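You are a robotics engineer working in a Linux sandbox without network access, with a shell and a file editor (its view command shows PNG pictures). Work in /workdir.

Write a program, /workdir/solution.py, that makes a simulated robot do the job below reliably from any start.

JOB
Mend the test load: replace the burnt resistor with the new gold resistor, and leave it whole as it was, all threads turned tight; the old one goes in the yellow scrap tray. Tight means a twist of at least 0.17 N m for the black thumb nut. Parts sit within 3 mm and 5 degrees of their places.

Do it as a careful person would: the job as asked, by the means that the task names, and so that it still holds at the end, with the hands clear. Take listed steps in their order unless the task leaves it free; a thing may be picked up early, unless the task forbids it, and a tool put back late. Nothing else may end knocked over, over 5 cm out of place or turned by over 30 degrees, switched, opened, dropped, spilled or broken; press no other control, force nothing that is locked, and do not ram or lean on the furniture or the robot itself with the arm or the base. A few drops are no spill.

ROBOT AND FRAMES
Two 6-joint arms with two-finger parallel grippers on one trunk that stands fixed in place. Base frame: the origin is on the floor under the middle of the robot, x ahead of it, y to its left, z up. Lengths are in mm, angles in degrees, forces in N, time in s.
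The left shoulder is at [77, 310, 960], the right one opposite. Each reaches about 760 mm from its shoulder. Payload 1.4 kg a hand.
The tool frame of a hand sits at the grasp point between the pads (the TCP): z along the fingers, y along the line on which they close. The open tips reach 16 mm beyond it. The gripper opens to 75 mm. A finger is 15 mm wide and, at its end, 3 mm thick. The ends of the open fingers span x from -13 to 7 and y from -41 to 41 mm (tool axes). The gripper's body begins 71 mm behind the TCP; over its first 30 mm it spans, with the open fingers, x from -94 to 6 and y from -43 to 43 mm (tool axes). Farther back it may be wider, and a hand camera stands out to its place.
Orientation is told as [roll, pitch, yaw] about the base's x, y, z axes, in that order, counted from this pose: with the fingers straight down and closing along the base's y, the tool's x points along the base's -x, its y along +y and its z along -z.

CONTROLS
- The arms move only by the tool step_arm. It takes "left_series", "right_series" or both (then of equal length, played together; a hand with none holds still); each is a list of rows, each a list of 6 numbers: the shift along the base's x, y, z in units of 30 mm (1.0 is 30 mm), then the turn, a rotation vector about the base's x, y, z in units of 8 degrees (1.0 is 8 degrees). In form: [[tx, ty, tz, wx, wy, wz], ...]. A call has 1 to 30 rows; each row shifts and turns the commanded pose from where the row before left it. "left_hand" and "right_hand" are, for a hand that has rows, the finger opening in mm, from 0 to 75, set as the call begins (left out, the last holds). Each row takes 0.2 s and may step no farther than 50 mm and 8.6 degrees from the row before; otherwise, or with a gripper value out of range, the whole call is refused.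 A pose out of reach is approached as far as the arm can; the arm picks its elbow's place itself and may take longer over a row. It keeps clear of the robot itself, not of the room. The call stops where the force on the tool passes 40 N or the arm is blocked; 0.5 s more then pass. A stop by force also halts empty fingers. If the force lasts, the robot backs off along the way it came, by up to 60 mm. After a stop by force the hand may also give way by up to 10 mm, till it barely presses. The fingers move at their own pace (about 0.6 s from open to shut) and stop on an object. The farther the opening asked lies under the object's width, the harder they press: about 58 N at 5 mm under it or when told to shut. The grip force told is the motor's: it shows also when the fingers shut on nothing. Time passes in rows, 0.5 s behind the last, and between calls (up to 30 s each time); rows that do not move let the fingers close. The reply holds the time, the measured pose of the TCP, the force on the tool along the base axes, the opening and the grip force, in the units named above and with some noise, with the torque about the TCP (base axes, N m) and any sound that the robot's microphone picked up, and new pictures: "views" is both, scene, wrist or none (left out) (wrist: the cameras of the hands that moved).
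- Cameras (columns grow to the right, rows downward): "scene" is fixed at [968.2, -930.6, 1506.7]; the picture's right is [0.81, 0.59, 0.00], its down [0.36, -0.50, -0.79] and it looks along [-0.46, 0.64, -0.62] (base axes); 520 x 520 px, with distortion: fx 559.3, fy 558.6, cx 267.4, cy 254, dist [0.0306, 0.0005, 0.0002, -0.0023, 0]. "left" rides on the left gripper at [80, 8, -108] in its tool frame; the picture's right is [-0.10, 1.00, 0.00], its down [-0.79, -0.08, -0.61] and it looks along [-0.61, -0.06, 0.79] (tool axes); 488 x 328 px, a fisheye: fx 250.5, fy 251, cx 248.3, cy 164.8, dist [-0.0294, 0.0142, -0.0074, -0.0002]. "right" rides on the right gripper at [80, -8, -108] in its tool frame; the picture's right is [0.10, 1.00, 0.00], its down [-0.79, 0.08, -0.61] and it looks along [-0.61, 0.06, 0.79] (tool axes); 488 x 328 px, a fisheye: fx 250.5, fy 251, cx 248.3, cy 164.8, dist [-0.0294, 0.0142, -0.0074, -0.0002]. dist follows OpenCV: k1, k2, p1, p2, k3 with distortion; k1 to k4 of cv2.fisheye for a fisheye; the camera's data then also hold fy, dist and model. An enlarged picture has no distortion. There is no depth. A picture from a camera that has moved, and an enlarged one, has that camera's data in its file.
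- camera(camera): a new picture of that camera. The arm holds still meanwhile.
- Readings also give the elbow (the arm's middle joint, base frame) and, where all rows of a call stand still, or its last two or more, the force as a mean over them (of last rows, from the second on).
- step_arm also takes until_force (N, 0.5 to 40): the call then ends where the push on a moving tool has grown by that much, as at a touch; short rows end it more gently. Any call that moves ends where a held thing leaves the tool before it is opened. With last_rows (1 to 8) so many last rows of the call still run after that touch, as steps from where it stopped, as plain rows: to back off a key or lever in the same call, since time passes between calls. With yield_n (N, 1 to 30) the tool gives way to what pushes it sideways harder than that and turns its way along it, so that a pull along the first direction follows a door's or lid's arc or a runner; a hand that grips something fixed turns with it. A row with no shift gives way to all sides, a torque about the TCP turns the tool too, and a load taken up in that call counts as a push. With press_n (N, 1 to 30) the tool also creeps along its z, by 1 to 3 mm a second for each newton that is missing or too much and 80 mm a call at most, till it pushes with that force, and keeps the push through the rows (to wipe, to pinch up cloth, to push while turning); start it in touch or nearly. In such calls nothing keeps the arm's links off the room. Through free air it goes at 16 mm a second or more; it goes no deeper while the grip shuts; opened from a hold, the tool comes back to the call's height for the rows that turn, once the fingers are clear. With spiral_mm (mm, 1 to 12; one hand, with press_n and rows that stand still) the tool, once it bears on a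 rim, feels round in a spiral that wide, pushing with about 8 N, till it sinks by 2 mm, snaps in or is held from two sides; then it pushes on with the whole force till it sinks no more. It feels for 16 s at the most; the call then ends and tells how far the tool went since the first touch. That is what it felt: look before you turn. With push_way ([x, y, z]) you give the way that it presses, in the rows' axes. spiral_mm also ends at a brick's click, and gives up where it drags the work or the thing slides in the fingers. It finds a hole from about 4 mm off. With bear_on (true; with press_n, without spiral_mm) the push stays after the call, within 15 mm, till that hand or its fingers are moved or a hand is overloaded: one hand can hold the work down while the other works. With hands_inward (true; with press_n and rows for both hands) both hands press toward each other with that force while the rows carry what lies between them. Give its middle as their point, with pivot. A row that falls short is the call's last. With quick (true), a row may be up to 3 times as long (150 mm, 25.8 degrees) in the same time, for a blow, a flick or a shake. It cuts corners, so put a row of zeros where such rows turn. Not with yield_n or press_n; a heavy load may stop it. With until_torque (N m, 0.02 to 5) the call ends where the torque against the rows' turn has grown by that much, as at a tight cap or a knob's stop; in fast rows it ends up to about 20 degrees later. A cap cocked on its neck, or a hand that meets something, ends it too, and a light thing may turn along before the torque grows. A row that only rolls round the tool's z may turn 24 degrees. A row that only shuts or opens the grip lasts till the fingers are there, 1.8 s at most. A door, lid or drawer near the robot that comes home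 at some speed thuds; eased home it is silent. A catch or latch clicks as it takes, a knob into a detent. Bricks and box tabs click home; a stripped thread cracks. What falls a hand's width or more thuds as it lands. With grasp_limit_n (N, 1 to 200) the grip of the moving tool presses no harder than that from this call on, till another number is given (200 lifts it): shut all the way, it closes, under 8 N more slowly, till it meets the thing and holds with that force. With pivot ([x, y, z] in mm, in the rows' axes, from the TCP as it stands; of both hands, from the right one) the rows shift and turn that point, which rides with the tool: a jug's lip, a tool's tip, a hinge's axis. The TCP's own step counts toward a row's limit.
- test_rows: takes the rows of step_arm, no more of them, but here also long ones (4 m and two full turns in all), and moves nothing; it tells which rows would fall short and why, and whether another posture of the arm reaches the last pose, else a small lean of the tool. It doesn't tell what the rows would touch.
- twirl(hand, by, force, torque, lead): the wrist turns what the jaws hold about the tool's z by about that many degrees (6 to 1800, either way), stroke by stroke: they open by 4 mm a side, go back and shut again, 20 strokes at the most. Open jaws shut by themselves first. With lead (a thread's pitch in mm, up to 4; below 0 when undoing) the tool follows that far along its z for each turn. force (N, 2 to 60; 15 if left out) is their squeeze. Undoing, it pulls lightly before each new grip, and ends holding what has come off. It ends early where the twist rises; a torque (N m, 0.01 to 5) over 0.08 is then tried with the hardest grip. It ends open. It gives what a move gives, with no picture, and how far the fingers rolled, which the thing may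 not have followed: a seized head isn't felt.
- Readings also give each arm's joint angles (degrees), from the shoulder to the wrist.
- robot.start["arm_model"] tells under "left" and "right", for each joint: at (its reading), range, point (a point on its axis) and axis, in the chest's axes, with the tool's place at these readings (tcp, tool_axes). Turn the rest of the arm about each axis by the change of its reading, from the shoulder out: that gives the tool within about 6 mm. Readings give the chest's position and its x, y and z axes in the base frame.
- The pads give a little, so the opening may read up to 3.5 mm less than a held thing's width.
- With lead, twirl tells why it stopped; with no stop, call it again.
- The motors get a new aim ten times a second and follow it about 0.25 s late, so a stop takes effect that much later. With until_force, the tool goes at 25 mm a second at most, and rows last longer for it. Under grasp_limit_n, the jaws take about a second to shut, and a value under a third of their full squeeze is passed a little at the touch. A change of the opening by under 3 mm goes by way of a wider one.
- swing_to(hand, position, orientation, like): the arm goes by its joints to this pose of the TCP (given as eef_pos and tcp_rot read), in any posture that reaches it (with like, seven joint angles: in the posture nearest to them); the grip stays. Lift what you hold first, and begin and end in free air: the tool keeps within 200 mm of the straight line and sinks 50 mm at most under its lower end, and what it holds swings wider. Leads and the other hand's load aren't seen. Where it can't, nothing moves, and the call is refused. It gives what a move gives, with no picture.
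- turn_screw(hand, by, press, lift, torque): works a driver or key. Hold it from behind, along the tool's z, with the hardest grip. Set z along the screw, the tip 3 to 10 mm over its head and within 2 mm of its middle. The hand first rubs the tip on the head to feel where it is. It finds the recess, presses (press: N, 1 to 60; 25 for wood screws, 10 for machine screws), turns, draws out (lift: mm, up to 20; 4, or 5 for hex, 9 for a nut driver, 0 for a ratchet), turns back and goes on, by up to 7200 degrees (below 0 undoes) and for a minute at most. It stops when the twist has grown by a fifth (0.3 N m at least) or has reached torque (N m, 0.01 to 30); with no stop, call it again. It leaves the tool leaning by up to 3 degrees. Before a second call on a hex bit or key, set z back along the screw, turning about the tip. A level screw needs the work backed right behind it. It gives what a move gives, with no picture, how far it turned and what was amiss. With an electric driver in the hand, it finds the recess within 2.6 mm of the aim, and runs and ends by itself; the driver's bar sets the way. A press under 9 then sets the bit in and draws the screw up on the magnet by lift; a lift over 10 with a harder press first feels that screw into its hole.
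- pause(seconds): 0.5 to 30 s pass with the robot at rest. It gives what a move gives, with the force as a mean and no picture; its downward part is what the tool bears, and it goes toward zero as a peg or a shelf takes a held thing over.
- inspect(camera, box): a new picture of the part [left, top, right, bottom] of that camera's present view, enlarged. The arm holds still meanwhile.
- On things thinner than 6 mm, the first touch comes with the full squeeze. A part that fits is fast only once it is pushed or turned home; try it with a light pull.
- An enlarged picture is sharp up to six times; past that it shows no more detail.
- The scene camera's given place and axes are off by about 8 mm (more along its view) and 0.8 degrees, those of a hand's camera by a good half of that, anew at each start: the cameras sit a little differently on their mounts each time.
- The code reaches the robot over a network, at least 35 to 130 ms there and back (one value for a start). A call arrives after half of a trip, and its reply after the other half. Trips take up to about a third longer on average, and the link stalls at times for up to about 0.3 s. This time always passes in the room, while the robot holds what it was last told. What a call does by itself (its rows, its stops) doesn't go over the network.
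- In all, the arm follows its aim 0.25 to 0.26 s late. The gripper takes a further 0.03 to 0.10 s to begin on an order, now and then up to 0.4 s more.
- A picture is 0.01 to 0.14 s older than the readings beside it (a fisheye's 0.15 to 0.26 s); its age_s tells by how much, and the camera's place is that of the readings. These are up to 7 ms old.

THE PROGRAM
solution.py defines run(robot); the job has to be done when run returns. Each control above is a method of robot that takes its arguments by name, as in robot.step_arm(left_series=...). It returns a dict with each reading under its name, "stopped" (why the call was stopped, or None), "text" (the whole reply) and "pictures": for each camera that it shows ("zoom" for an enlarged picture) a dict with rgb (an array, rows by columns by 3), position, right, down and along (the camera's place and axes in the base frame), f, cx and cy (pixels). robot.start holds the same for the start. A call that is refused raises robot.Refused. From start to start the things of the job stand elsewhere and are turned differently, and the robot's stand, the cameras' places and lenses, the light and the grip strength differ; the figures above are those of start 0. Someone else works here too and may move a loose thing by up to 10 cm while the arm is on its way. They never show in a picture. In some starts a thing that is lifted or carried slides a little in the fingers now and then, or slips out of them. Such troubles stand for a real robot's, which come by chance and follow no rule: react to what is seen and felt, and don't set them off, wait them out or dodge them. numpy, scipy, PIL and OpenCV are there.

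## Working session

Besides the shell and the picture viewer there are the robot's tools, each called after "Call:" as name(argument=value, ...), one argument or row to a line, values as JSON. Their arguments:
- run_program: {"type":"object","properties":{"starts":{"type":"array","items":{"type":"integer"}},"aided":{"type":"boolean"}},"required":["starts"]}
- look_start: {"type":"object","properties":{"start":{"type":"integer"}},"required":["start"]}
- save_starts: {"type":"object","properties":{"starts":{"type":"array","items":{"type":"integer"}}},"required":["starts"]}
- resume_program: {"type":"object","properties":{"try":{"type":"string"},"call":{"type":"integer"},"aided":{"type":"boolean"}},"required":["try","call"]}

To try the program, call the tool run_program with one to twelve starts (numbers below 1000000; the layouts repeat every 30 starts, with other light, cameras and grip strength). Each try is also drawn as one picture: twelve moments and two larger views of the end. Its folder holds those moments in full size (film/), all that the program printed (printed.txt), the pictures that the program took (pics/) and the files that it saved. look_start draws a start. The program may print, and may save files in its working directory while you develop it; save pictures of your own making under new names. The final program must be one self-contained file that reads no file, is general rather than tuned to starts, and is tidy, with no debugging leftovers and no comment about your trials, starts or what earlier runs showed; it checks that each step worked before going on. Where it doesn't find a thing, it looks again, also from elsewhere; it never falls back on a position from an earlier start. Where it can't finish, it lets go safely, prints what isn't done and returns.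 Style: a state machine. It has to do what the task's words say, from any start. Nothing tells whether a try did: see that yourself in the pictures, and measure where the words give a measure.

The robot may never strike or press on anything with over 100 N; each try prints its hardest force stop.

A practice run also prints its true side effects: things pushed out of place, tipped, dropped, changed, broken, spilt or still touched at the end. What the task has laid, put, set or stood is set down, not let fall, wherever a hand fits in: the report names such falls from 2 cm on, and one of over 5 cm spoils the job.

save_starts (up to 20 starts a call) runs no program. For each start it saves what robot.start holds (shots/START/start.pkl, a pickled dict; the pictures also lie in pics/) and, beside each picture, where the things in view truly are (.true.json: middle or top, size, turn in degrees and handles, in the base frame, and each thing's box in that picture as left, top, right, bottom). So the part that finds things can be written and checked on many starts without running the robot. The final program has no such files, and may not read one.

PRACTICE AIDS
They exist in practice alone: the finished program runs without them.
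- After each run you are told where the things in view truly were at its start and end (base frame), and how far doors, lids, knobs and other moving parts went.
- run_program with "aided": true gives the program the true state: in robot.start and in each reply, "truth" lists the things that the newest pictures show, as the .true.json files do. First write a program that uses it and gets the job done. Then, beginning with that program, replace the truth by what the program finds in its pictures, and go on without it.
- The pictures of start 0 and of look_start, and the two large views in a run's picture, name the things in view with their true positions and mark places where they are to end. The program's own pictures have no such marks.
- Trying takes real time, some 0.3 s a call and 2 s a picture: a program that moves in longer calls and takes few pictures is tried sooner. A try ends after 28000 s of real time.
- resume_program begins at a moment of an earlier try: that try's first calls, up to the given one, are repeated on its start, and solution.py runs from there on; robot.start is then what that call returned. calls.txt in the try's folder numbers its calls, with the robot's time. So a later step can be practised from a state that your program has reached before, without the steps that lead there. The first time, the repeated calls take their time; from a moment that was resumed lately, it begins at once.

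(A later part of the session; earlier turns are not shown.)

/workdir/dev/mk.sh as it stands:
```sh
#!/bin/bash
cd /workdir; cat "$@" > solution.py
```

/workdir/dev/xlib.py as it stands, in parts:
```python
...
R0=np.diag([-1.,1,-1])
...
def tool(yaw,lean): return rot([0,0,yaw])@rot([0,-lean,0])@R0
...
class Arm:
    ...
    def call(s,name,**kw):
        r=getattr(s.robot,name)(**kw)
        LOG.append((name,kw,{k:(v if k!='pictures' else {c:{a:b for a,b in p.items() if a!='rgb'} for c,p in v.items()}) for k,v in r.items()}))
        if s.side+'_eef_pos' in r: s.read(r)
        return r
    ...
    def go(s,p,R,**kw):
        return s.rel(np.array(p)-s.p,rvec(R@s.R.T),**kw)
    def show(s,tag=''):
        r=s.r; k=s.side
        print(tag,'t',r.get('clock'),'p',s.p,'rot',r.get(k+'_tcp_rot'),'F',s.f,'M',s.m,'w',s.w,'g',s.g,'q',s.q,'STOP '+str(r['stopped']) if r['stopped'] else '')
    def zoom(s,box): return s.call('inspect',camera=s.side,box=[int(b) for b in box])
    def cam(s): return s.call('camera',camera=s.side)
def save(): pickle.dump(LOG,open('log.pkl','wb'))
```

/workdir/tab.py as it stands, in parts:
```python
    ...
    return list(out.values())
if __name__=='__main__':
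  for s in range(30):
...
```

```bash
cd /workdir; head -c 4200 runs/004_start0/printed.txt; ls runs/004_start0 runs/004_start0/pics; cat > dev/mont.py <<'E'
import cv2,numpy as np,sys
def mont(ims,cols,size,out,labels=None):
    o=[]
    for i,im in enumerate(ims):
        if isinstance(im,str):
            lab=im.split('/')[-1][:-4]; im=cv2.imread(im)
        else: lab=labels[i] if labels else ''
        h,w=im.shape[:2]; s=min(size[0]/w,size[1]/h)
        im=cv2.resize(im,(int(w*s),int(h*s)),interpolation=cv2.INTER_CUBIC if s>1 else cv2.INTER_AREA)
        c=np.zeros((size[1],size[0],3),np.uint8); c[:im.shape[0],:im.shape[1]]=im
        cv2.putText(c,str(lab),(4,16),0,0.5,(0,255,255),1); o.append(c)
    while len(o)%cols: o.append(o[0]*0)
    cv2.imwrite(out,np.vstack([np.hstack(o[i:i+cols]) for i in range(0,len(o),cols)]),[cv2.IMWRITE_JPEG_QUALITY,92])
if __name__=='__main__':
    mont(sys.argv[4:],int(sys.argv[1]),(int(sys.argv[2]),int(sys.argv[3])),'/workdir/tmp/a.jpg')
E
python3 dev/mont.py 4 488 488 $(ls runs/004_start0/pics/*.png | grep -v 000_)
```

```text
/workdir/runs/004_start0 ['.link', 'solution.py', 'printed.txt', 'pics']
 t 0.0 p [ 272.4  445.9 1026.9] rot [0.6, -0.1, 0.3] F [ 0.8  0.3 -0.6] M [0.06 0.02 0.  ] w 75.0 g 0.0 q [-29.4   5.5   0.   88.1  86.   90.5 -29. ] 
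zero t 1.0 p [ 272.2  446.1 1026.9] rot [0.7, -0.1, 0.4] F [-0.5  0.8  0. ] M [0.05 0.01 0.  ] w 75.0 g 0.0 q [-29.4   5.5   0.   88.1  86.   90.5 -29. ] 
zero t 2.0 p [ 272.2  446.1 1026.9] rot [0.7, -0.1, 0.4] F [-0.5  1.1 -0.4] M [-0.02  0.02  0.05] w 75.0 g 0.1 q [-29.4   5.5   0.   88.1  86.   90.5 -29. ] 
clock: 2.0
left_eef_pos: [272.2, 446.1, 1026.9]
left_tcp_rot: [0.7, -0.1, 0.4]
left_wrist_force: [-0.5, 1.1, -0.4]
left_mean force: [0.0, -0.21, -0.03]
left_moment: [-0.02, 0.02, 0.05]
left_width: 75.0
left_grip_force: 0.1
left_joint angles: [-29.4, 5.5, 0.0, 88.1, 86.0, 90.5, -29.0]
left_elbow: [97.9, 324.6, 1221.7]
right_eef_pos: [249.0, -114.4, 1027.8]
right_tcp_rot: [0.0, -0.2, 0.3]
right_wrist_force: [0.5, -0.2, -0.9]
right_mean force: [-0.16, -0.18, 0.26]
right_moment: [-0.03, 0.01, -0.01]
right_width: 74.9
right_grip_force: 0.0
right_joint angles: [38.7, 6.4, 0.0, 86.9, 86.6, 90.2, 38.4]
right_elbow: [100.7, -268.6, 1220.6]
left joints allow a turn about the tool's z of: [90.0, -160.0]
chest position: [-0.0, 0.1, 959.9]
chest axes: [[1.0, 0.0, 0.0], [0.0, 1.0, 0.0], [0.0, 0.0, 1.0]]
go t 5.4 p [422.4  58.4 958.2] rot [-0.3, -15.0, -30.3] F [-4.4  4.2 -1.4] M [-0.03 -0.01 -0.01] w 75.0 g 0.1 q [33.6 33.2  0.  65.9 65.9 90.5  3.2] 
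clock: 5.4
left_eef_pos: [422.4, 58.4, 958.2]
left_tcp_rot: [-0.3, -15.0, -30.3]
left_wrist_force: [-4.4, 4.2, -1.4]
left_moment: [-0.03, -0.01, -0.01]
left_width: 75.0
left_grip_force: 0.1
left_joint angles: [33.6, 33.2, 0.0, 65.9, 65.9, 90.5, 3.2]
left_elbow: [197.8, 209.7, 1179.3]
right_eef_pos: [249.0, -114.4, 1027.8]
right_tcp_rot: [0.0, -0.2, 0.3]
right_wrist_force: [0.1, -0.2, 0.0]
right_moment: [-0.01, 0.01, 0.0]
right_width: 74.9
right_grip_force: 0.0
right_joint angles: [38.7, 6.4, 0.0, 86.9, 86.6, 90.2, 38.4]
right_elbow: [100.7, -268.6, 1220.6]
left joints allow a turn about the tool's z of: [120.0, -120.0]
chest position: [-0.0, 0.1, 959.9]
chest axes: [[1.0, 0.0, 0.0], [0.0, 1.0, 0.0], [0.0, 0.0, 1.0]]
zero t 6.6 p [422.8  58.2 957.8] rot [-0.3, -15.0, -30.3] F [-4.1  2.6 -1.1] M [-0.03 -0.02 -0.04] w 75.0 g 0.0 q [33.6 33.3  0.  65.8 65.9 90.5  3.2] 
fix t 7.4 p [421.   59.4 958.8] rot [0.1, -14.9, -30.3] F [ 2.3 -1.4  0.4] M [-0.01 -0.01 -0.01] w 75.0 g 0.1 q [33.7 32.9  0.  66.3 66.  91.   3.3] 
   err [ 1.  -0.6 -1.2] [ 0.13  0.04 -0.27]
fix t 8.2 p [419.1  60.3 960.3] rot [0.1, -14.9, -30.1] F [ 2.3 -1.  -0.5] M [-0.04 -0.01 -0.04] w 75.0 g 0.1 q [33.7 32.3  0.  66.8 66.  91.   3.5] 
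   err [-0.9  0.3  0.3] [ 0.13  0.04 -0.07]
fix t 9.1 p [419.5  60.1 960.8] rot [0.0, -15.0, -29.9] F [-2.4  1.8 -2.7] M [-0.04 -0.02 -0.04] w 75.0 g 0.0 q [33.7 32.3  0.  66.6 66.1 91.   3.6] 
   err [-0.5  0.1  0.8] [-0.  -0.   0.1]
fix t 9.9 p [419.6  60.2 960.6] rot [0.0, -15.0, -29.9] F [-2.   1.1 -2.6] M [-0.03 -0.04 -0.03] w 75.0 g 0.0 q [33.7 32.3  0.  66.6 66.1 91.   3.6] 
   err [-0.4  0.2  0.6] [-0.  -0.   0.1]
[1, 0, 0] [0.3 0.5 0.1] [ 5.7 -4.4  1.6] [ 0.04  0.03 -0.07]
[1, 0, 0] [1.5 0.1 1.4] [-5.5  2.5 -2.2] [ 0.03  0.   -0.01]
[1, 0, 0] [0.5 0.4 0.2] [-5.9  4.  -2.2] [-0.01 -0.01  0.04]
[1, 0, 0] [ 2.   0.2 -0.3] [-3.9  2.3 -2.3] [-0.02 -0.01  0.02]
[1, 0, 0] [ 2.1 -0.7  0.8] [-2.9  1.4 -1.6] [-0.02 -0.03 -0.03]
[0, 1, 0] [-0.1  1.9 -1. ] [ 1.8 -0.8  1.1] [-0.02 -0.01  0.02]
[0, 1, 0] [-0.3  1.7 -0.8] [ 4.5 -2.7  1.4] [-0.02  0.    0.06]
[0, 1, 0] [-0.8  2.3 -0.1] [ 3.1 -2.6  0.4] [ 0.01  0.01 -0.02]
[0, 1, 0] [0.  1.5 0.8] [ 5.4 -4.   2.2] [0.01 0.03 0.04]
[0, 1, 0] [-0.1  1.2 -0.5] [ 3.8 -2.9  1.3] [0.03 0.   0.02]
[0, 0, 1] [ 1.1 -0.5  1.7] [-3.9  2.2 -1.2] [-0.05 -0.04 -0.02]
[0, 0, 1] [0.1 0.  0.9] [ 0.2 -0.5 -1.5] [-0.02 -0.04  0.  ]
[0, 0, 1] [-0.5  0.1  1.1] [ 0.3  0.  -1.9] [ 0.   -0.04 -0.01]
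[0, 0, 1] [1.  0.3 2.4] [ 2.6 -3.2  0.8] [ 0.   -0.01  0.07]
[0, 0, 1] [-0.3  0.   0.7] [-1.5 -0.2 -2.5] [-0.02 -0.07  0.  ]
[-1, 0, 0] [-0.9 -0.6  0.3] [ 3.6 -2.6  0.8] [ 0.   -0.03  0.02]
[-1, 0, 0] [-0.7 -0.6  0.8] [ 3.6 -2.3  0.4] [-0.04  0.02 -0.03runs/004_start0:
calls.txt
film
film.png
log.pkl
pics
printed.txt
solution.py

runs/004_start0/pics:
000_left.json
000_left.png
000_right.json
000_right.png
000_scene.json
000_scene.png
010_left.json
010_left.png
011_zoom.json
011_zoom.png
048_left.json
048_left.png
049_zoom.json
049_zoom.png
051_left.json
051_left.png
052_zoom.json
052_zoom.png
055_left.json
055_left.png
056_zoom.json
056_zoom.png
```

View /workdir/tmp/a.jpg

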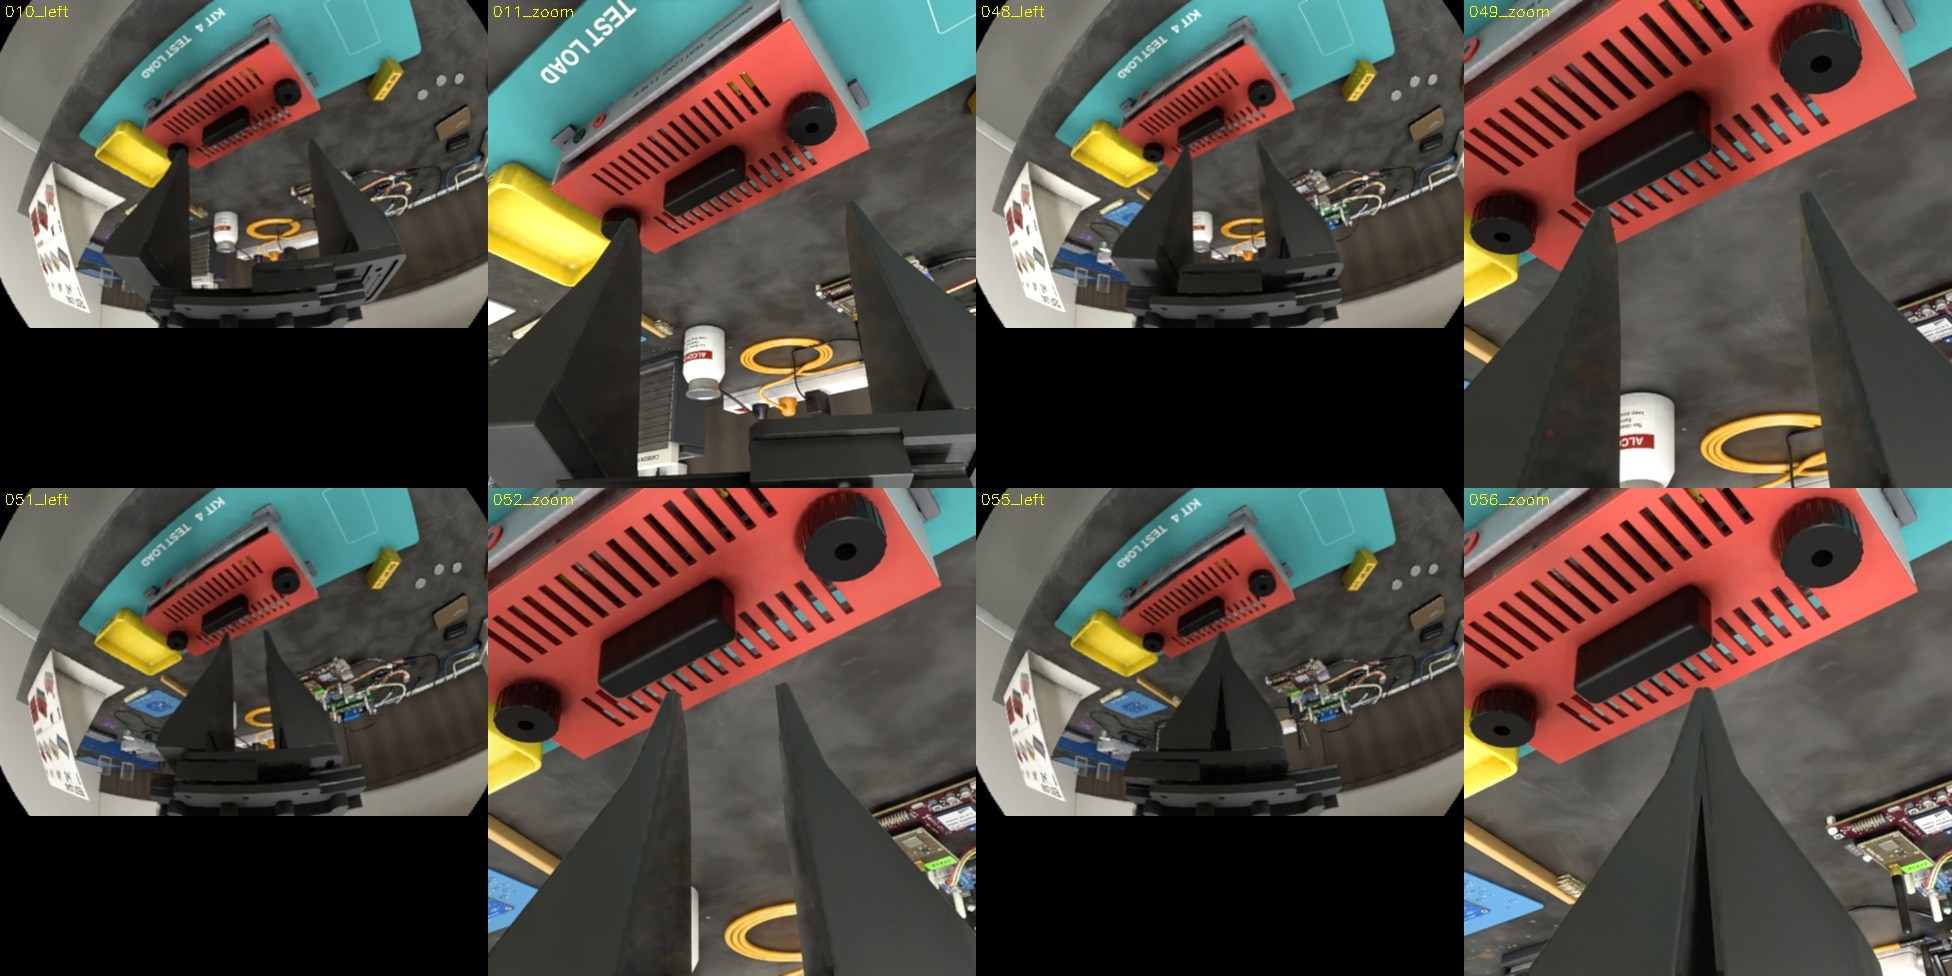

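```bash
cd /workdir; cat > dev/e2.py <<'E'
def boxof(a,pts,m=10):
    T=a.R; c=a.p+T@np.array([80,8 if a.side=='left' else -8,-108.])
    s=1 if a.side=='left' else -1
    Rc=T@np.array([[-.1*s,1,0],[-.79,-.08*s,-.61],[-.61,-.06*s,.79]]).T
    X=(np.array(pts)-c)@Rc; r=np.hypot(X[:,0],X[:,1]); th=np.arctan2(r,X[:,2])
    uv=250*X[:,:2]*(th/r)[:,None]+[248,165]
    lo=np.maximum(uv.min(0)-m,0); hi=np.minimum(uv.max(0)+m,[488,328])
    return [lo[0],lo[1],hi[0],hi[1]]
def run(robot):
    a=Arm(robot,'left'); b=Arm(robot,'right')
    C=np.array([410,0,855.])
    corners=C+np.array([[sx*46,sy*88,0] for sx in(-1,1) for sy in(-1,1)])
    b.go([230,-300,1030],tool(0,0))
    poses=[([420,40,990],-30,0),([430,20,960],0,0),([410,72,930],0,0),([410,72,900],0,0),([410,72,900],-40,0),([410,72,900],-80,0),([410,72,900],-40,0),([410,72,900],0,0),([410,72,900],40,0),([410,72,900],70,0),
      ([410,72,900],0,25),([410,72,900],-40,25),([410,72,900],-80,25),([410,0,920],-90,25),([410,0,920],-90,10),([410,0,900],-90,25),([410,30,920],-90,25),([440,0,920],-90,25),([410,0,920],-45,25),([410,0,920],0,25),([410,-72,900],0,30),([410,-72,900],-45,30),([410,-72,900],-90,30),([410,0,920],-45,45)]
    for p,y,l in poses:
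        a.go(p,tool(y,l)); a.show(f'{y} {l}')
        a.zoom(boxof(a,corners,20))
    a.go([380,60,1000],tool(0,0),hand=30)
    r=b.call('swing_to',hand='right',position=[380,-90,1050],orientation=[float(v) for v in Rot.from_matrix(tool(90,50)@R0.T).as_euler('xyz',degrees=True)]); b.show('side')
    b.cam(); b.zoom(boxof(b,[a.p+[-20,0,-30],a.p+[110,0,90]]))
    a.go([380,60,1000],tool(-90,0))
    b.zoom(boxof(b,[a.p+[-70,0,-30],a.p+[70,0,90]]))
    a.go([380,60,1000],tool(60,0))
    b.cam()
    save()
E
dev/mk.sh dev/xlib.py dev/e2.py
```

```text
(no output)
```

Call:
run_program(
  starts=[2],
)

```text
start 2: the program ran to its end; ended at 53 s after 57 calls; force stops 0; side effects: none; picture: runs/005_start2/film.png
truly, at the start (base frame, mm): black heat sink middle [410.0, 0.0, 844.0], turned -90.0 degrees; red vented cover middle [410.0, 0.0, 864.0], turned -90.0 degrees; gold resistor middle [410.0, 42.0, 826.0], turned -90.0 degrees; gold resistor middle [365.0, 167.0, 818.0], turned 99.0 degrees; gold resistor middle [410.0, -42.0, 826.0], turned -90.0 degrees; black thumb nut middle [410.0, 72.0, 863.0], turned -90.0 degrees; black thumb nut middle [410.0, -72.0, 863.0], turned -90.0 degrees; scrap tray top [410.0, -175.0, 812.0], turned -90.0 degrees; yellow scrap tray middle [410.0, -175.0, 821.0], turned -90.0 degrees; test load case middle [410.0, 0.0, 835.0], turned -90.0 degrees; teal kit board middle [400.0, 0.0, 806.0], turned -90.0 degrees; tester contact arm middle [600.0, 444.0, 834.0], turned to -40.0 degrees (shut -40.0, open 0.0); coin cell tester middle [590.0, 420.0, 811.0], turned -90.0 degrees; coin cell marked A middle [565.0, 300.0, 802.0], turned 30.0 degrees; coin cell marked B middle [553.0, 264.0, 802.0], turned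 30.0 degrees; coin cell marked C middle [565.0, 228.0, 802.0], turned 30.0 degrees
truly, at the end (base frame, mm): black heat sink middle [410.0, 0.0, 844.0], turned -90.0 degrees; red vented cover middle [410.0, 0.0, 864.0], turned -90.0 degrees; gold resistor middle [365.0, 167.0, 818.0], turned 99.0 degrees; black thumb nut middle [410.0, 72.0, 863.0], turned -90.0 degrees; black thumb nut middle [410.0, -72.0, 863.0], turned -90.0 degrees; burnt resistor middle [410.0, 0.0, 826.0], turned -90.0 degrees; scrap tray top [410.0, -175.0, 812.0], turned -90.0 degrees; test load case middle [410.0, 0.0, 835.0], turned -90.0 degrees; teal kit board middle [400.0, 0.0, 806.0], turned -90.0 degrees; yellow scrap tray middle [410.0, -175.0, 821.0], turned -90.0 degrees; coin cell marked C middle [565.0, 228.0, 802.0], turned 30.0 degrees; coin cell marked B middle [553.0, 264.0, 802.0], turned 30.0 degrees; flux brush middle [581.0, -254.0, 806.0], turned -10.0 degrees; coin cell marked A middle [565.0, 300.0, 802.0], turned 30.0 degrees; mini USB plug middle [696.0, 74.0, 811.0], turned -178.0 degrees; dark red radio development board middle [698.0, 4.0, 808.0], turned 2.0 degrees
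truly, parts that move: tester contact arm turns from -40 (shut) to 0 (open) degrees: -40 at the start, -40 to -40 on the way, -40 at the end; power source slide switch slides from 0 (shut) to 3 (open) mm: 0 at the start, 0 to 0 on the way, 0 at the end; BTN1 button slides from 0 (shut) to 1 (open) mm: -0 at the start, -0 to -0 on the way, -0 at the end
] w 75.1 g 0.1 q [27.2 32.8  0.  80.6 67.  90.1 97.4] 
0 25 t 22.9 p [409.9  73.8 899.9] rot [-0.6, -24.7, 0.7] F [ 3.1 -2.6  0.1] M [0.02 0.06 0.02] w 75.1 g 0.0 q [ 35.1  22.6   0.   96.2  40.4 103.6  33.1] 
-40 25 t 24.9 p [411.   71.4 900.1] rot [0.0, -25.3, -40.0] F [-3.   1.1 -1.3] M [-0.04 -0.04  0.05] w 75.1 g 0.2 q [32.5 20.9  0.  99.1 34.9 86.8 -6.8] 
-80 25 t 26.8 p [409.8  71.7 901.4] rot [0.5, -25.1, -80.3] F [-4.3  2.   0.2] M [-0.03 -0.07  0.03] w 75.1 g 0.0 q [ 30.   24.5   0.   92.7  45.7  71.3 -47.4] 
-90 25 t 28.1 p [4.100e+02 6.000e-01 9.198e+02] rot [-0.1, -25.0, -89.8] F [ 3.  -2.2  0.3] M [ 0.03 -0.01  0.04] w 75.1 g 0.1 q [ 37.5  34.6   0.   73.1  56.5  70.4 -49.6] 
-90 10 t 29.5 p [ 4.104e+02 -5.000e-01  9.211e+02] rot [-0.3, -10.5, -90.8] F [-5.6  5.1 -2.1] M [-0.04 -0.01 -0.01] w 75.1 g 0.0 q [ 41.8  46.4   0.   51.9  75.   81.9 -48.6] 
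-90 25 t 30.8 p [408.7   0.9 897.5] rot [-0.5, -24.1, -89.1] F [ 3.9 -3.3  1.3] M [0.08 0.02 0.04] w 75.1 g 0.0 q [ 37.8  35.6   0.   76.3  52.8  71.  -48.9] 
-90 25 t 31.9 p [412.   29.7 919.6] rot [0.1, -25.1, -90.2] F [ 4.7 -4.   0.7] M [ 0.02 -0.08  0.05] w 75.1 g 0.1 q [ 34.2  31.    0.   78.7  55.6  69.5 -53.2] 
-90 25 t 33.1 p [ 4.384e+02 -5.000e-01  9.223e+02] rot [0.3, -25.4, -90.6] F [-5.8  3.9 -1.3] M [-0.06 -0.01 -0.03] w 75.1 g 0.0 q [ 35.4  40.6   0.   62.7  61.3  69.6 -52.3] 
-45 25 t 35.2 p [409.9   1.2 917.8] rot [-0.5, -24.6, -44.9] F [ 3.2 -2.4  1.3] M [ 0.04  0.06 -0.05] w 75.1 g 0.1 q [40.  29.6  0.  82.  43.9 87.5 -4.4] 
0 25 t 37.5 p [ 4.109e+02 -9.000e-01  9.224e+02] rot [0.1, -25.4, 0.1] F [ 3.1 -3.4  1.2] M [ 0.01 -0.03 -0.06] w 75.1 g 0.0 q [ 43.3  33.    0.   75.3  52.8 107.2  40.6] 
0 30 t 38.9 p [408.4 -72.6 899.7] rot [0.0, -29.8, 0.0] F [ 3.7 -5.3  3.1] M [0.15 0.09 0.02] w 75.1 g 0.0 q [ 50.8  44.1   0.   62.9  53.1 112.6  46.8] 
-45 30 t 41.0 p [410.  -71.2 897.1] rot [0.0, -29.7, -44.3] F [ 2.1 -3.2  0.8] M [0.06 0.04 0.04] w 75.1 g 0.1 q [46.9 37.5  0.  75.7 37.1 91.2  2.2] 
-90 30 t 43.1 p [411.5 -72.2 903.1] rot [0.7, -30.4, -90.2] F [-5.5  3.9 -1.4] M [ 0.   -0.04  0.05] w 75.1 g 0.0 q [ 43.   42.5   0.   65.1  50.1  68.7 -42.8] 
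-45 45 t 45.3 p [4.089e+02 2.000e-01 9.174e+02] rot [-0.6, -44.3, -45.5] F [ 3.  -2.2 -0.7] M [ 0.03  0.03 -0.03] w 75.1 g 0.0 q [ 39.3  15.5   0.  110.1  10.3  85.1  -4.4] 
side t 49.0 p [ 379.5  -90.7 1049.4] rot [0.4, -49.9, 89.3] F [-3.5  0.2 -2.6] M [-0.08 -0.02 -0.04] w 75.3 g 0.0 q [ 19.    9.1   0.   85.9  63.7  43.7 -61.3]
```

```bash
cd /workdir; d=$(ls -d runs/* | tail -1); python3 dev/mont.py 7 290 290 $(ls $d/pics/*.png | grep -v 000_)
```

```text
(no output)
```

View /workdir/tmp/a.jpg

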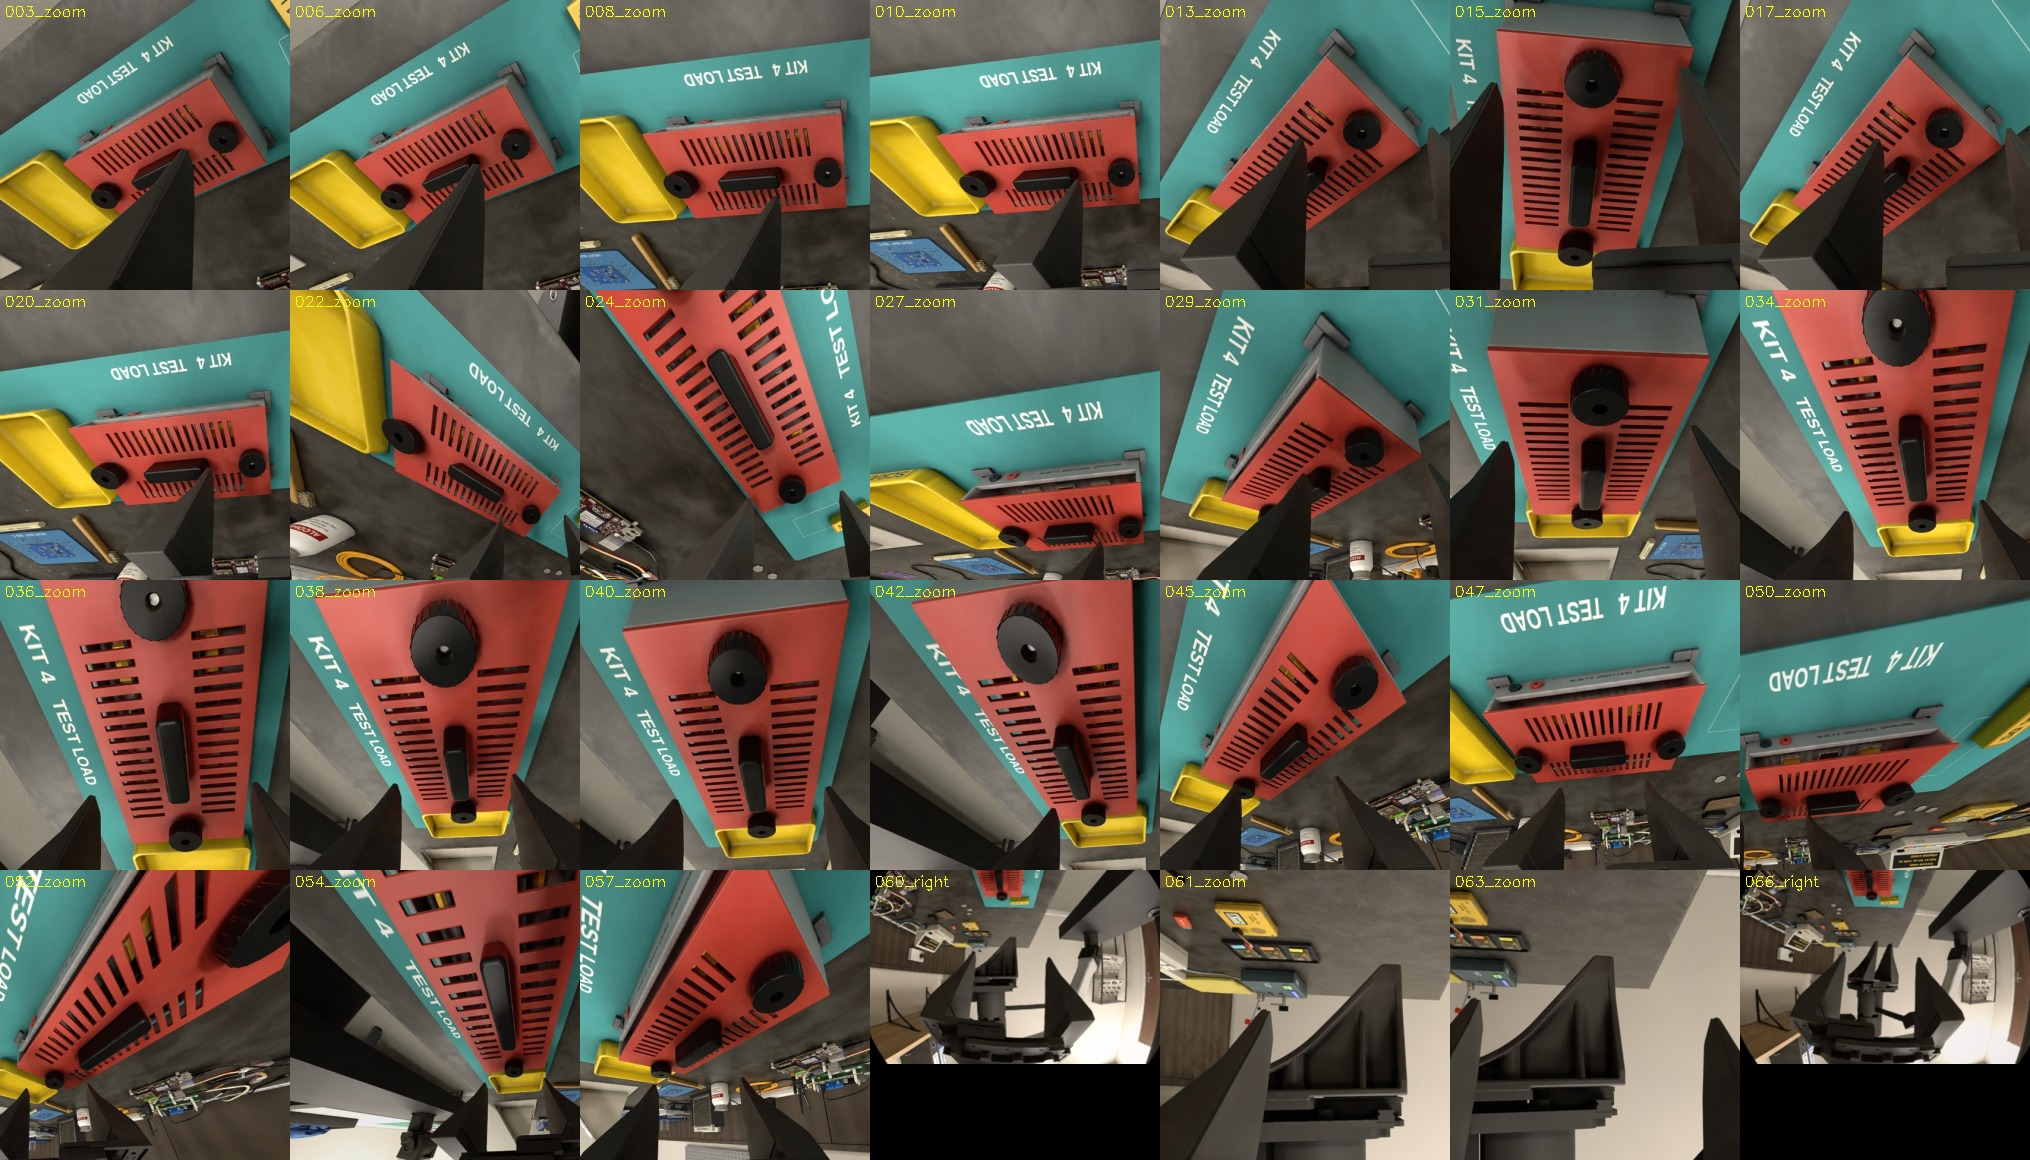

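```bash
cd /workdir; cat > dev/vlib.py <<'E'
import numpy as np, cv2, json, pickle, glob
from scipy.spatial.transform import Rotation as Rot
from scipy.optimize import least_squares
def rot(v): return Rot.from_rotvec(np.asarray(v,float),degrees=True).as_matrix()
def rvec(R): return Rot.from_matrix(R).as_rotvec(degrees=True)
def loadpic(f):
    f=f[:-4] if f.endswith('.png') else f
    d=json.load(open(f+'.json')); d['rgb']=cv2.imread(f+'.png')[:,:,::-1].copy(); return d
class Cam:
    def __init__(s,d):
        s.d=d; s.rgb=d['rgb']; s.c=np.array(d['position'],float)
        R=np.array([d['right'],d['down'],d['along']],float).T; u,_,vt=np.linalg.svd(R); s.R=u@vt
        s.f=np.array([d['f'],d.get('fy',d['f'])]); s.pp=np.array([d['cx'],d['cy']]); s.model=d.get('model'); s.k=np.array(d.get('dist',[0]*5),float)
    def proj(s,P):
        X=(np.atleast_2d(P)-s.c)@s.R
        if s.model=='fisheye':
            r=np.hypot(X[:,0],X[:,1])+1e-9; t=np.arctan2(r,X[:,2]); t2=t*t; k=s.k
            return X[:,:2]*(t*(1+t2*(k[0]+t2*(k[1]+t2*(k[2]+t2*k[3]))))/r)[:,None]*s.f+s.pp
        x=X[:,:2]/np.maximum(X[:,2:],1e-3)
        if s.model=='radial':
            k=s.k; r2=(x*x).sum(1); g=1+r2*(k[0]+r2*(k[1]+r2*k[4]))
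            x=x*g[:,None]+np.c_[2*k[2]*x[:,0]*x[:,1]+k[3]*(r2+2*x[:,0]**2),k[2]*(r2+2*x[:,1]**2)+2*k[3]*x[:,0]*x[:,1]]
        return x*s.f+s.pp
    def ray(s,uv):
        x=(np.atleast_2d(uv)-s.pp)/s.f
        if s.model=='fisheye':
            d=np.hypot(x[:,0],x[:,1])+1e-9; t=d.copy(); k=s.k
            for i in range(8): t2=t*t; t=d/(1+t2*(k[0]+t2*(k[1]+t2*(k[2]+t2*k[3]))))
            X=np.c_[x*(np.sin(t)/d)[:,None],np.cos(t)]
        else: X=np.c_[x,np.ones(len(x))]
        X=X@s.R.T; return X/np.linalg.norm(X,axis=1)[:,None]
    def hit(s,uv,z):
        r=s.ray(uv); return s.c+r*((z-s.c[2])/r[:,2])[:,None]
    def ortho(s,o,ex,ey,w,h,res):
        u,v=np.meshgrid(np.arange(-w/2,w/2,res),np.arange(-h/2,h/2,res))
        P=np.array(o)+u.reshape(-1,1)*np.array(ex)+v.reshape(-1,1)*np.array(ey)
        uv=s.proj(P).astype(np.float32).reshape(*u.shape,2)
        return cv2.remap(s.rgb,uv[...,0],uv[...,1],cv2.INTER_CUBIC)
    def pnp(s,P,uv):
        P=np.array(P,float); c0=s.c.copy(); R0=s.R.copy()
        def f(x):
            s.c=c0+x[:3]; s.R=rot(x[3:])@R0; return (s.proj(P)-uv).ravel()
        r=least_squares(f,np.zeros(6),loss='soft_l1'); f(r.x); return r.x,np.abs(r.fun).max()
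E
python3 - <<'E'
import sys; sys.path.insert(0,'dev')
from vlib import *
from mont import mont
ims=[cv2.imread(f'runs/005_start2/pics/{n}_zoom.png') for n in ['008','047','061']]
mont(ims,3,(650,650),'tmp/a.jpg')
for n in ['008','047','061']: print(json.load(open(f'runs/005_start2/pics/{n}_zoom.json')))
E
```

```text
{'position': [330.5, 79.4, 1039.4], 'right': [0.097, 0.9953, 0.0006], 'down': [0.7906, -0.0775, 0.6075], 'along': [0.6046, -0.0585, -0.7943], 'f': 326.0, 'cx': 424.3, 'cy': 370.0, 'age_s': 0.191}
{'position': [292.2, 6.5, 986.3], 'right': [0.0871, 0.9953, 0.044], 'down': [0.4495, -0.0786, 0.8898], 'along': [0.889, -0.0577, -0.4542], 'f': 255.4, 'cx': 260.5, 'cy': 380.8, 'age_s': 0.172}
{'position': [387.2, -225.0, 1057.0], 'right': [-0.9959, -0.0557, -0.0704], 'down': [-0.0725, 0.0389, 0.9966], 'along': [-0.0527, 0.9977, -0.0428], 'f': 780.4, 'cx': 414.1, 'cy': 322.5, 'age_s': 0.201}
```

View /workdir/tmp/a.jpg

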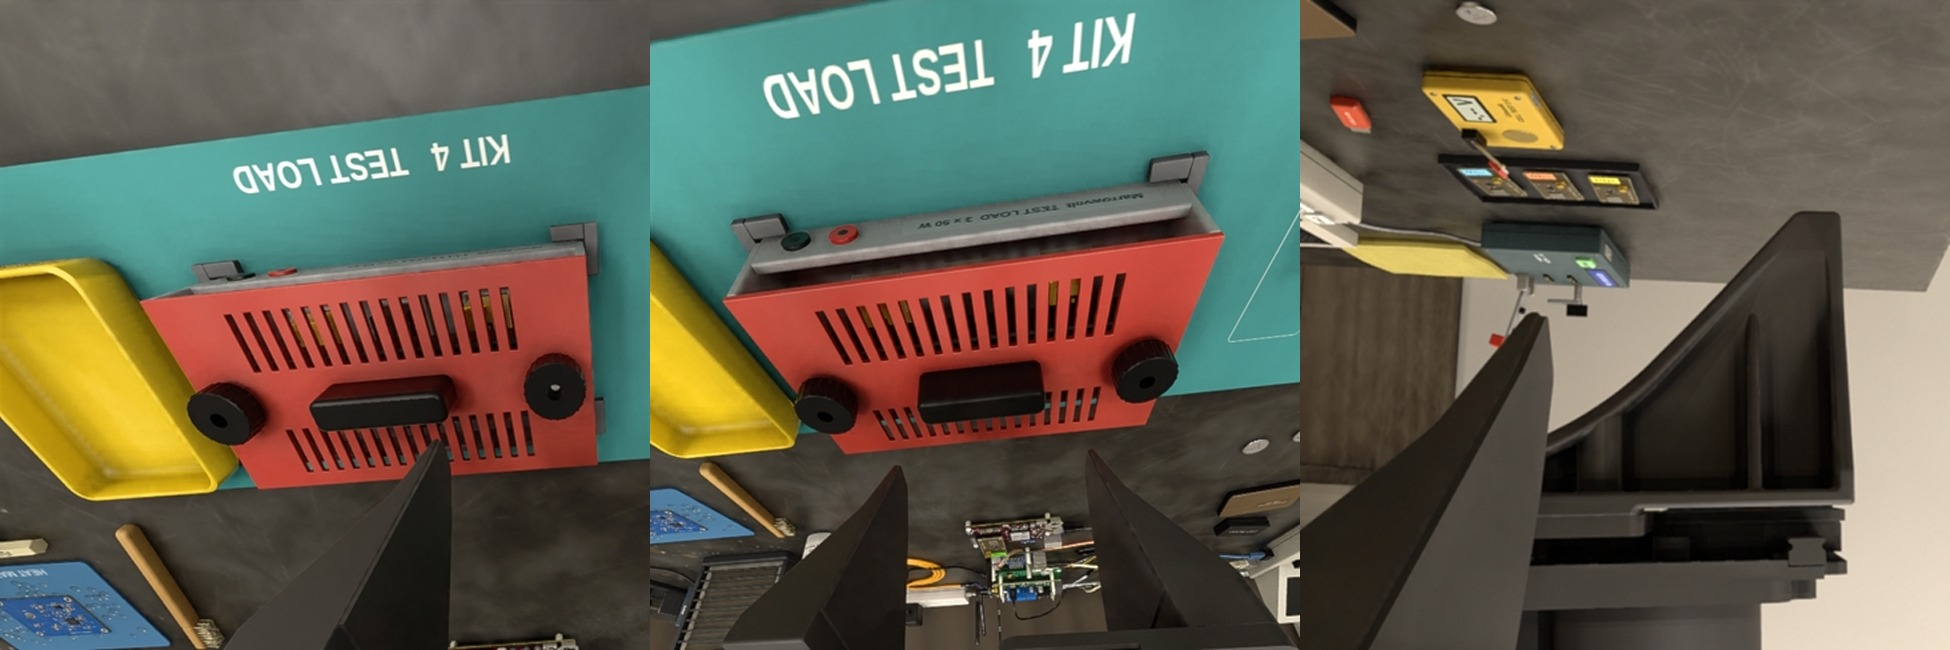

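```bash
cd /workdir; python3 - <<'E'
import sys; sys.path.insert(0,'dev')
from vlib import *
from mont import mont
c=Cam(loadpic('runs/005_start2/pics/008_zoom'))
uv=(np.array([(139,300), (587,258), (597,464), (259,489)])+.5)*488/650-.5
P=[[364,-88,855],[364,88,855],[456,88,855],[456,-88,855]]
print(c.pnp(P,uv))
o=c.ortho([410,0,855],[0,1,0],[1,0,0],200,120,0.125)[:,:,::-1].copy()
for y in range(-100,100,10): cv2.line(o,((y+100)*8,0),((y+100)*8,12),(255,255,255),1); cv2.putText(o,str(y),((y+100)*8-10,28),0,.45,(255,255,255))
for x in range(-60,60,10): cv2.line(o,(0,(x+60)*8),(12,(x+60)*8),(255,255,255),1); cv2.putText(o,str(x),(14,(x+60)*8+4),0,.45,(255,255,255))
cv2.imwrite('tmp/a.jpg',o)
E
```

```text
(array([ 5.26898683,  2.36970585, -2.50391856,  0.13895352,  0.33032693,
        0.73278012]), np.float64(0.4288174113265768))
```

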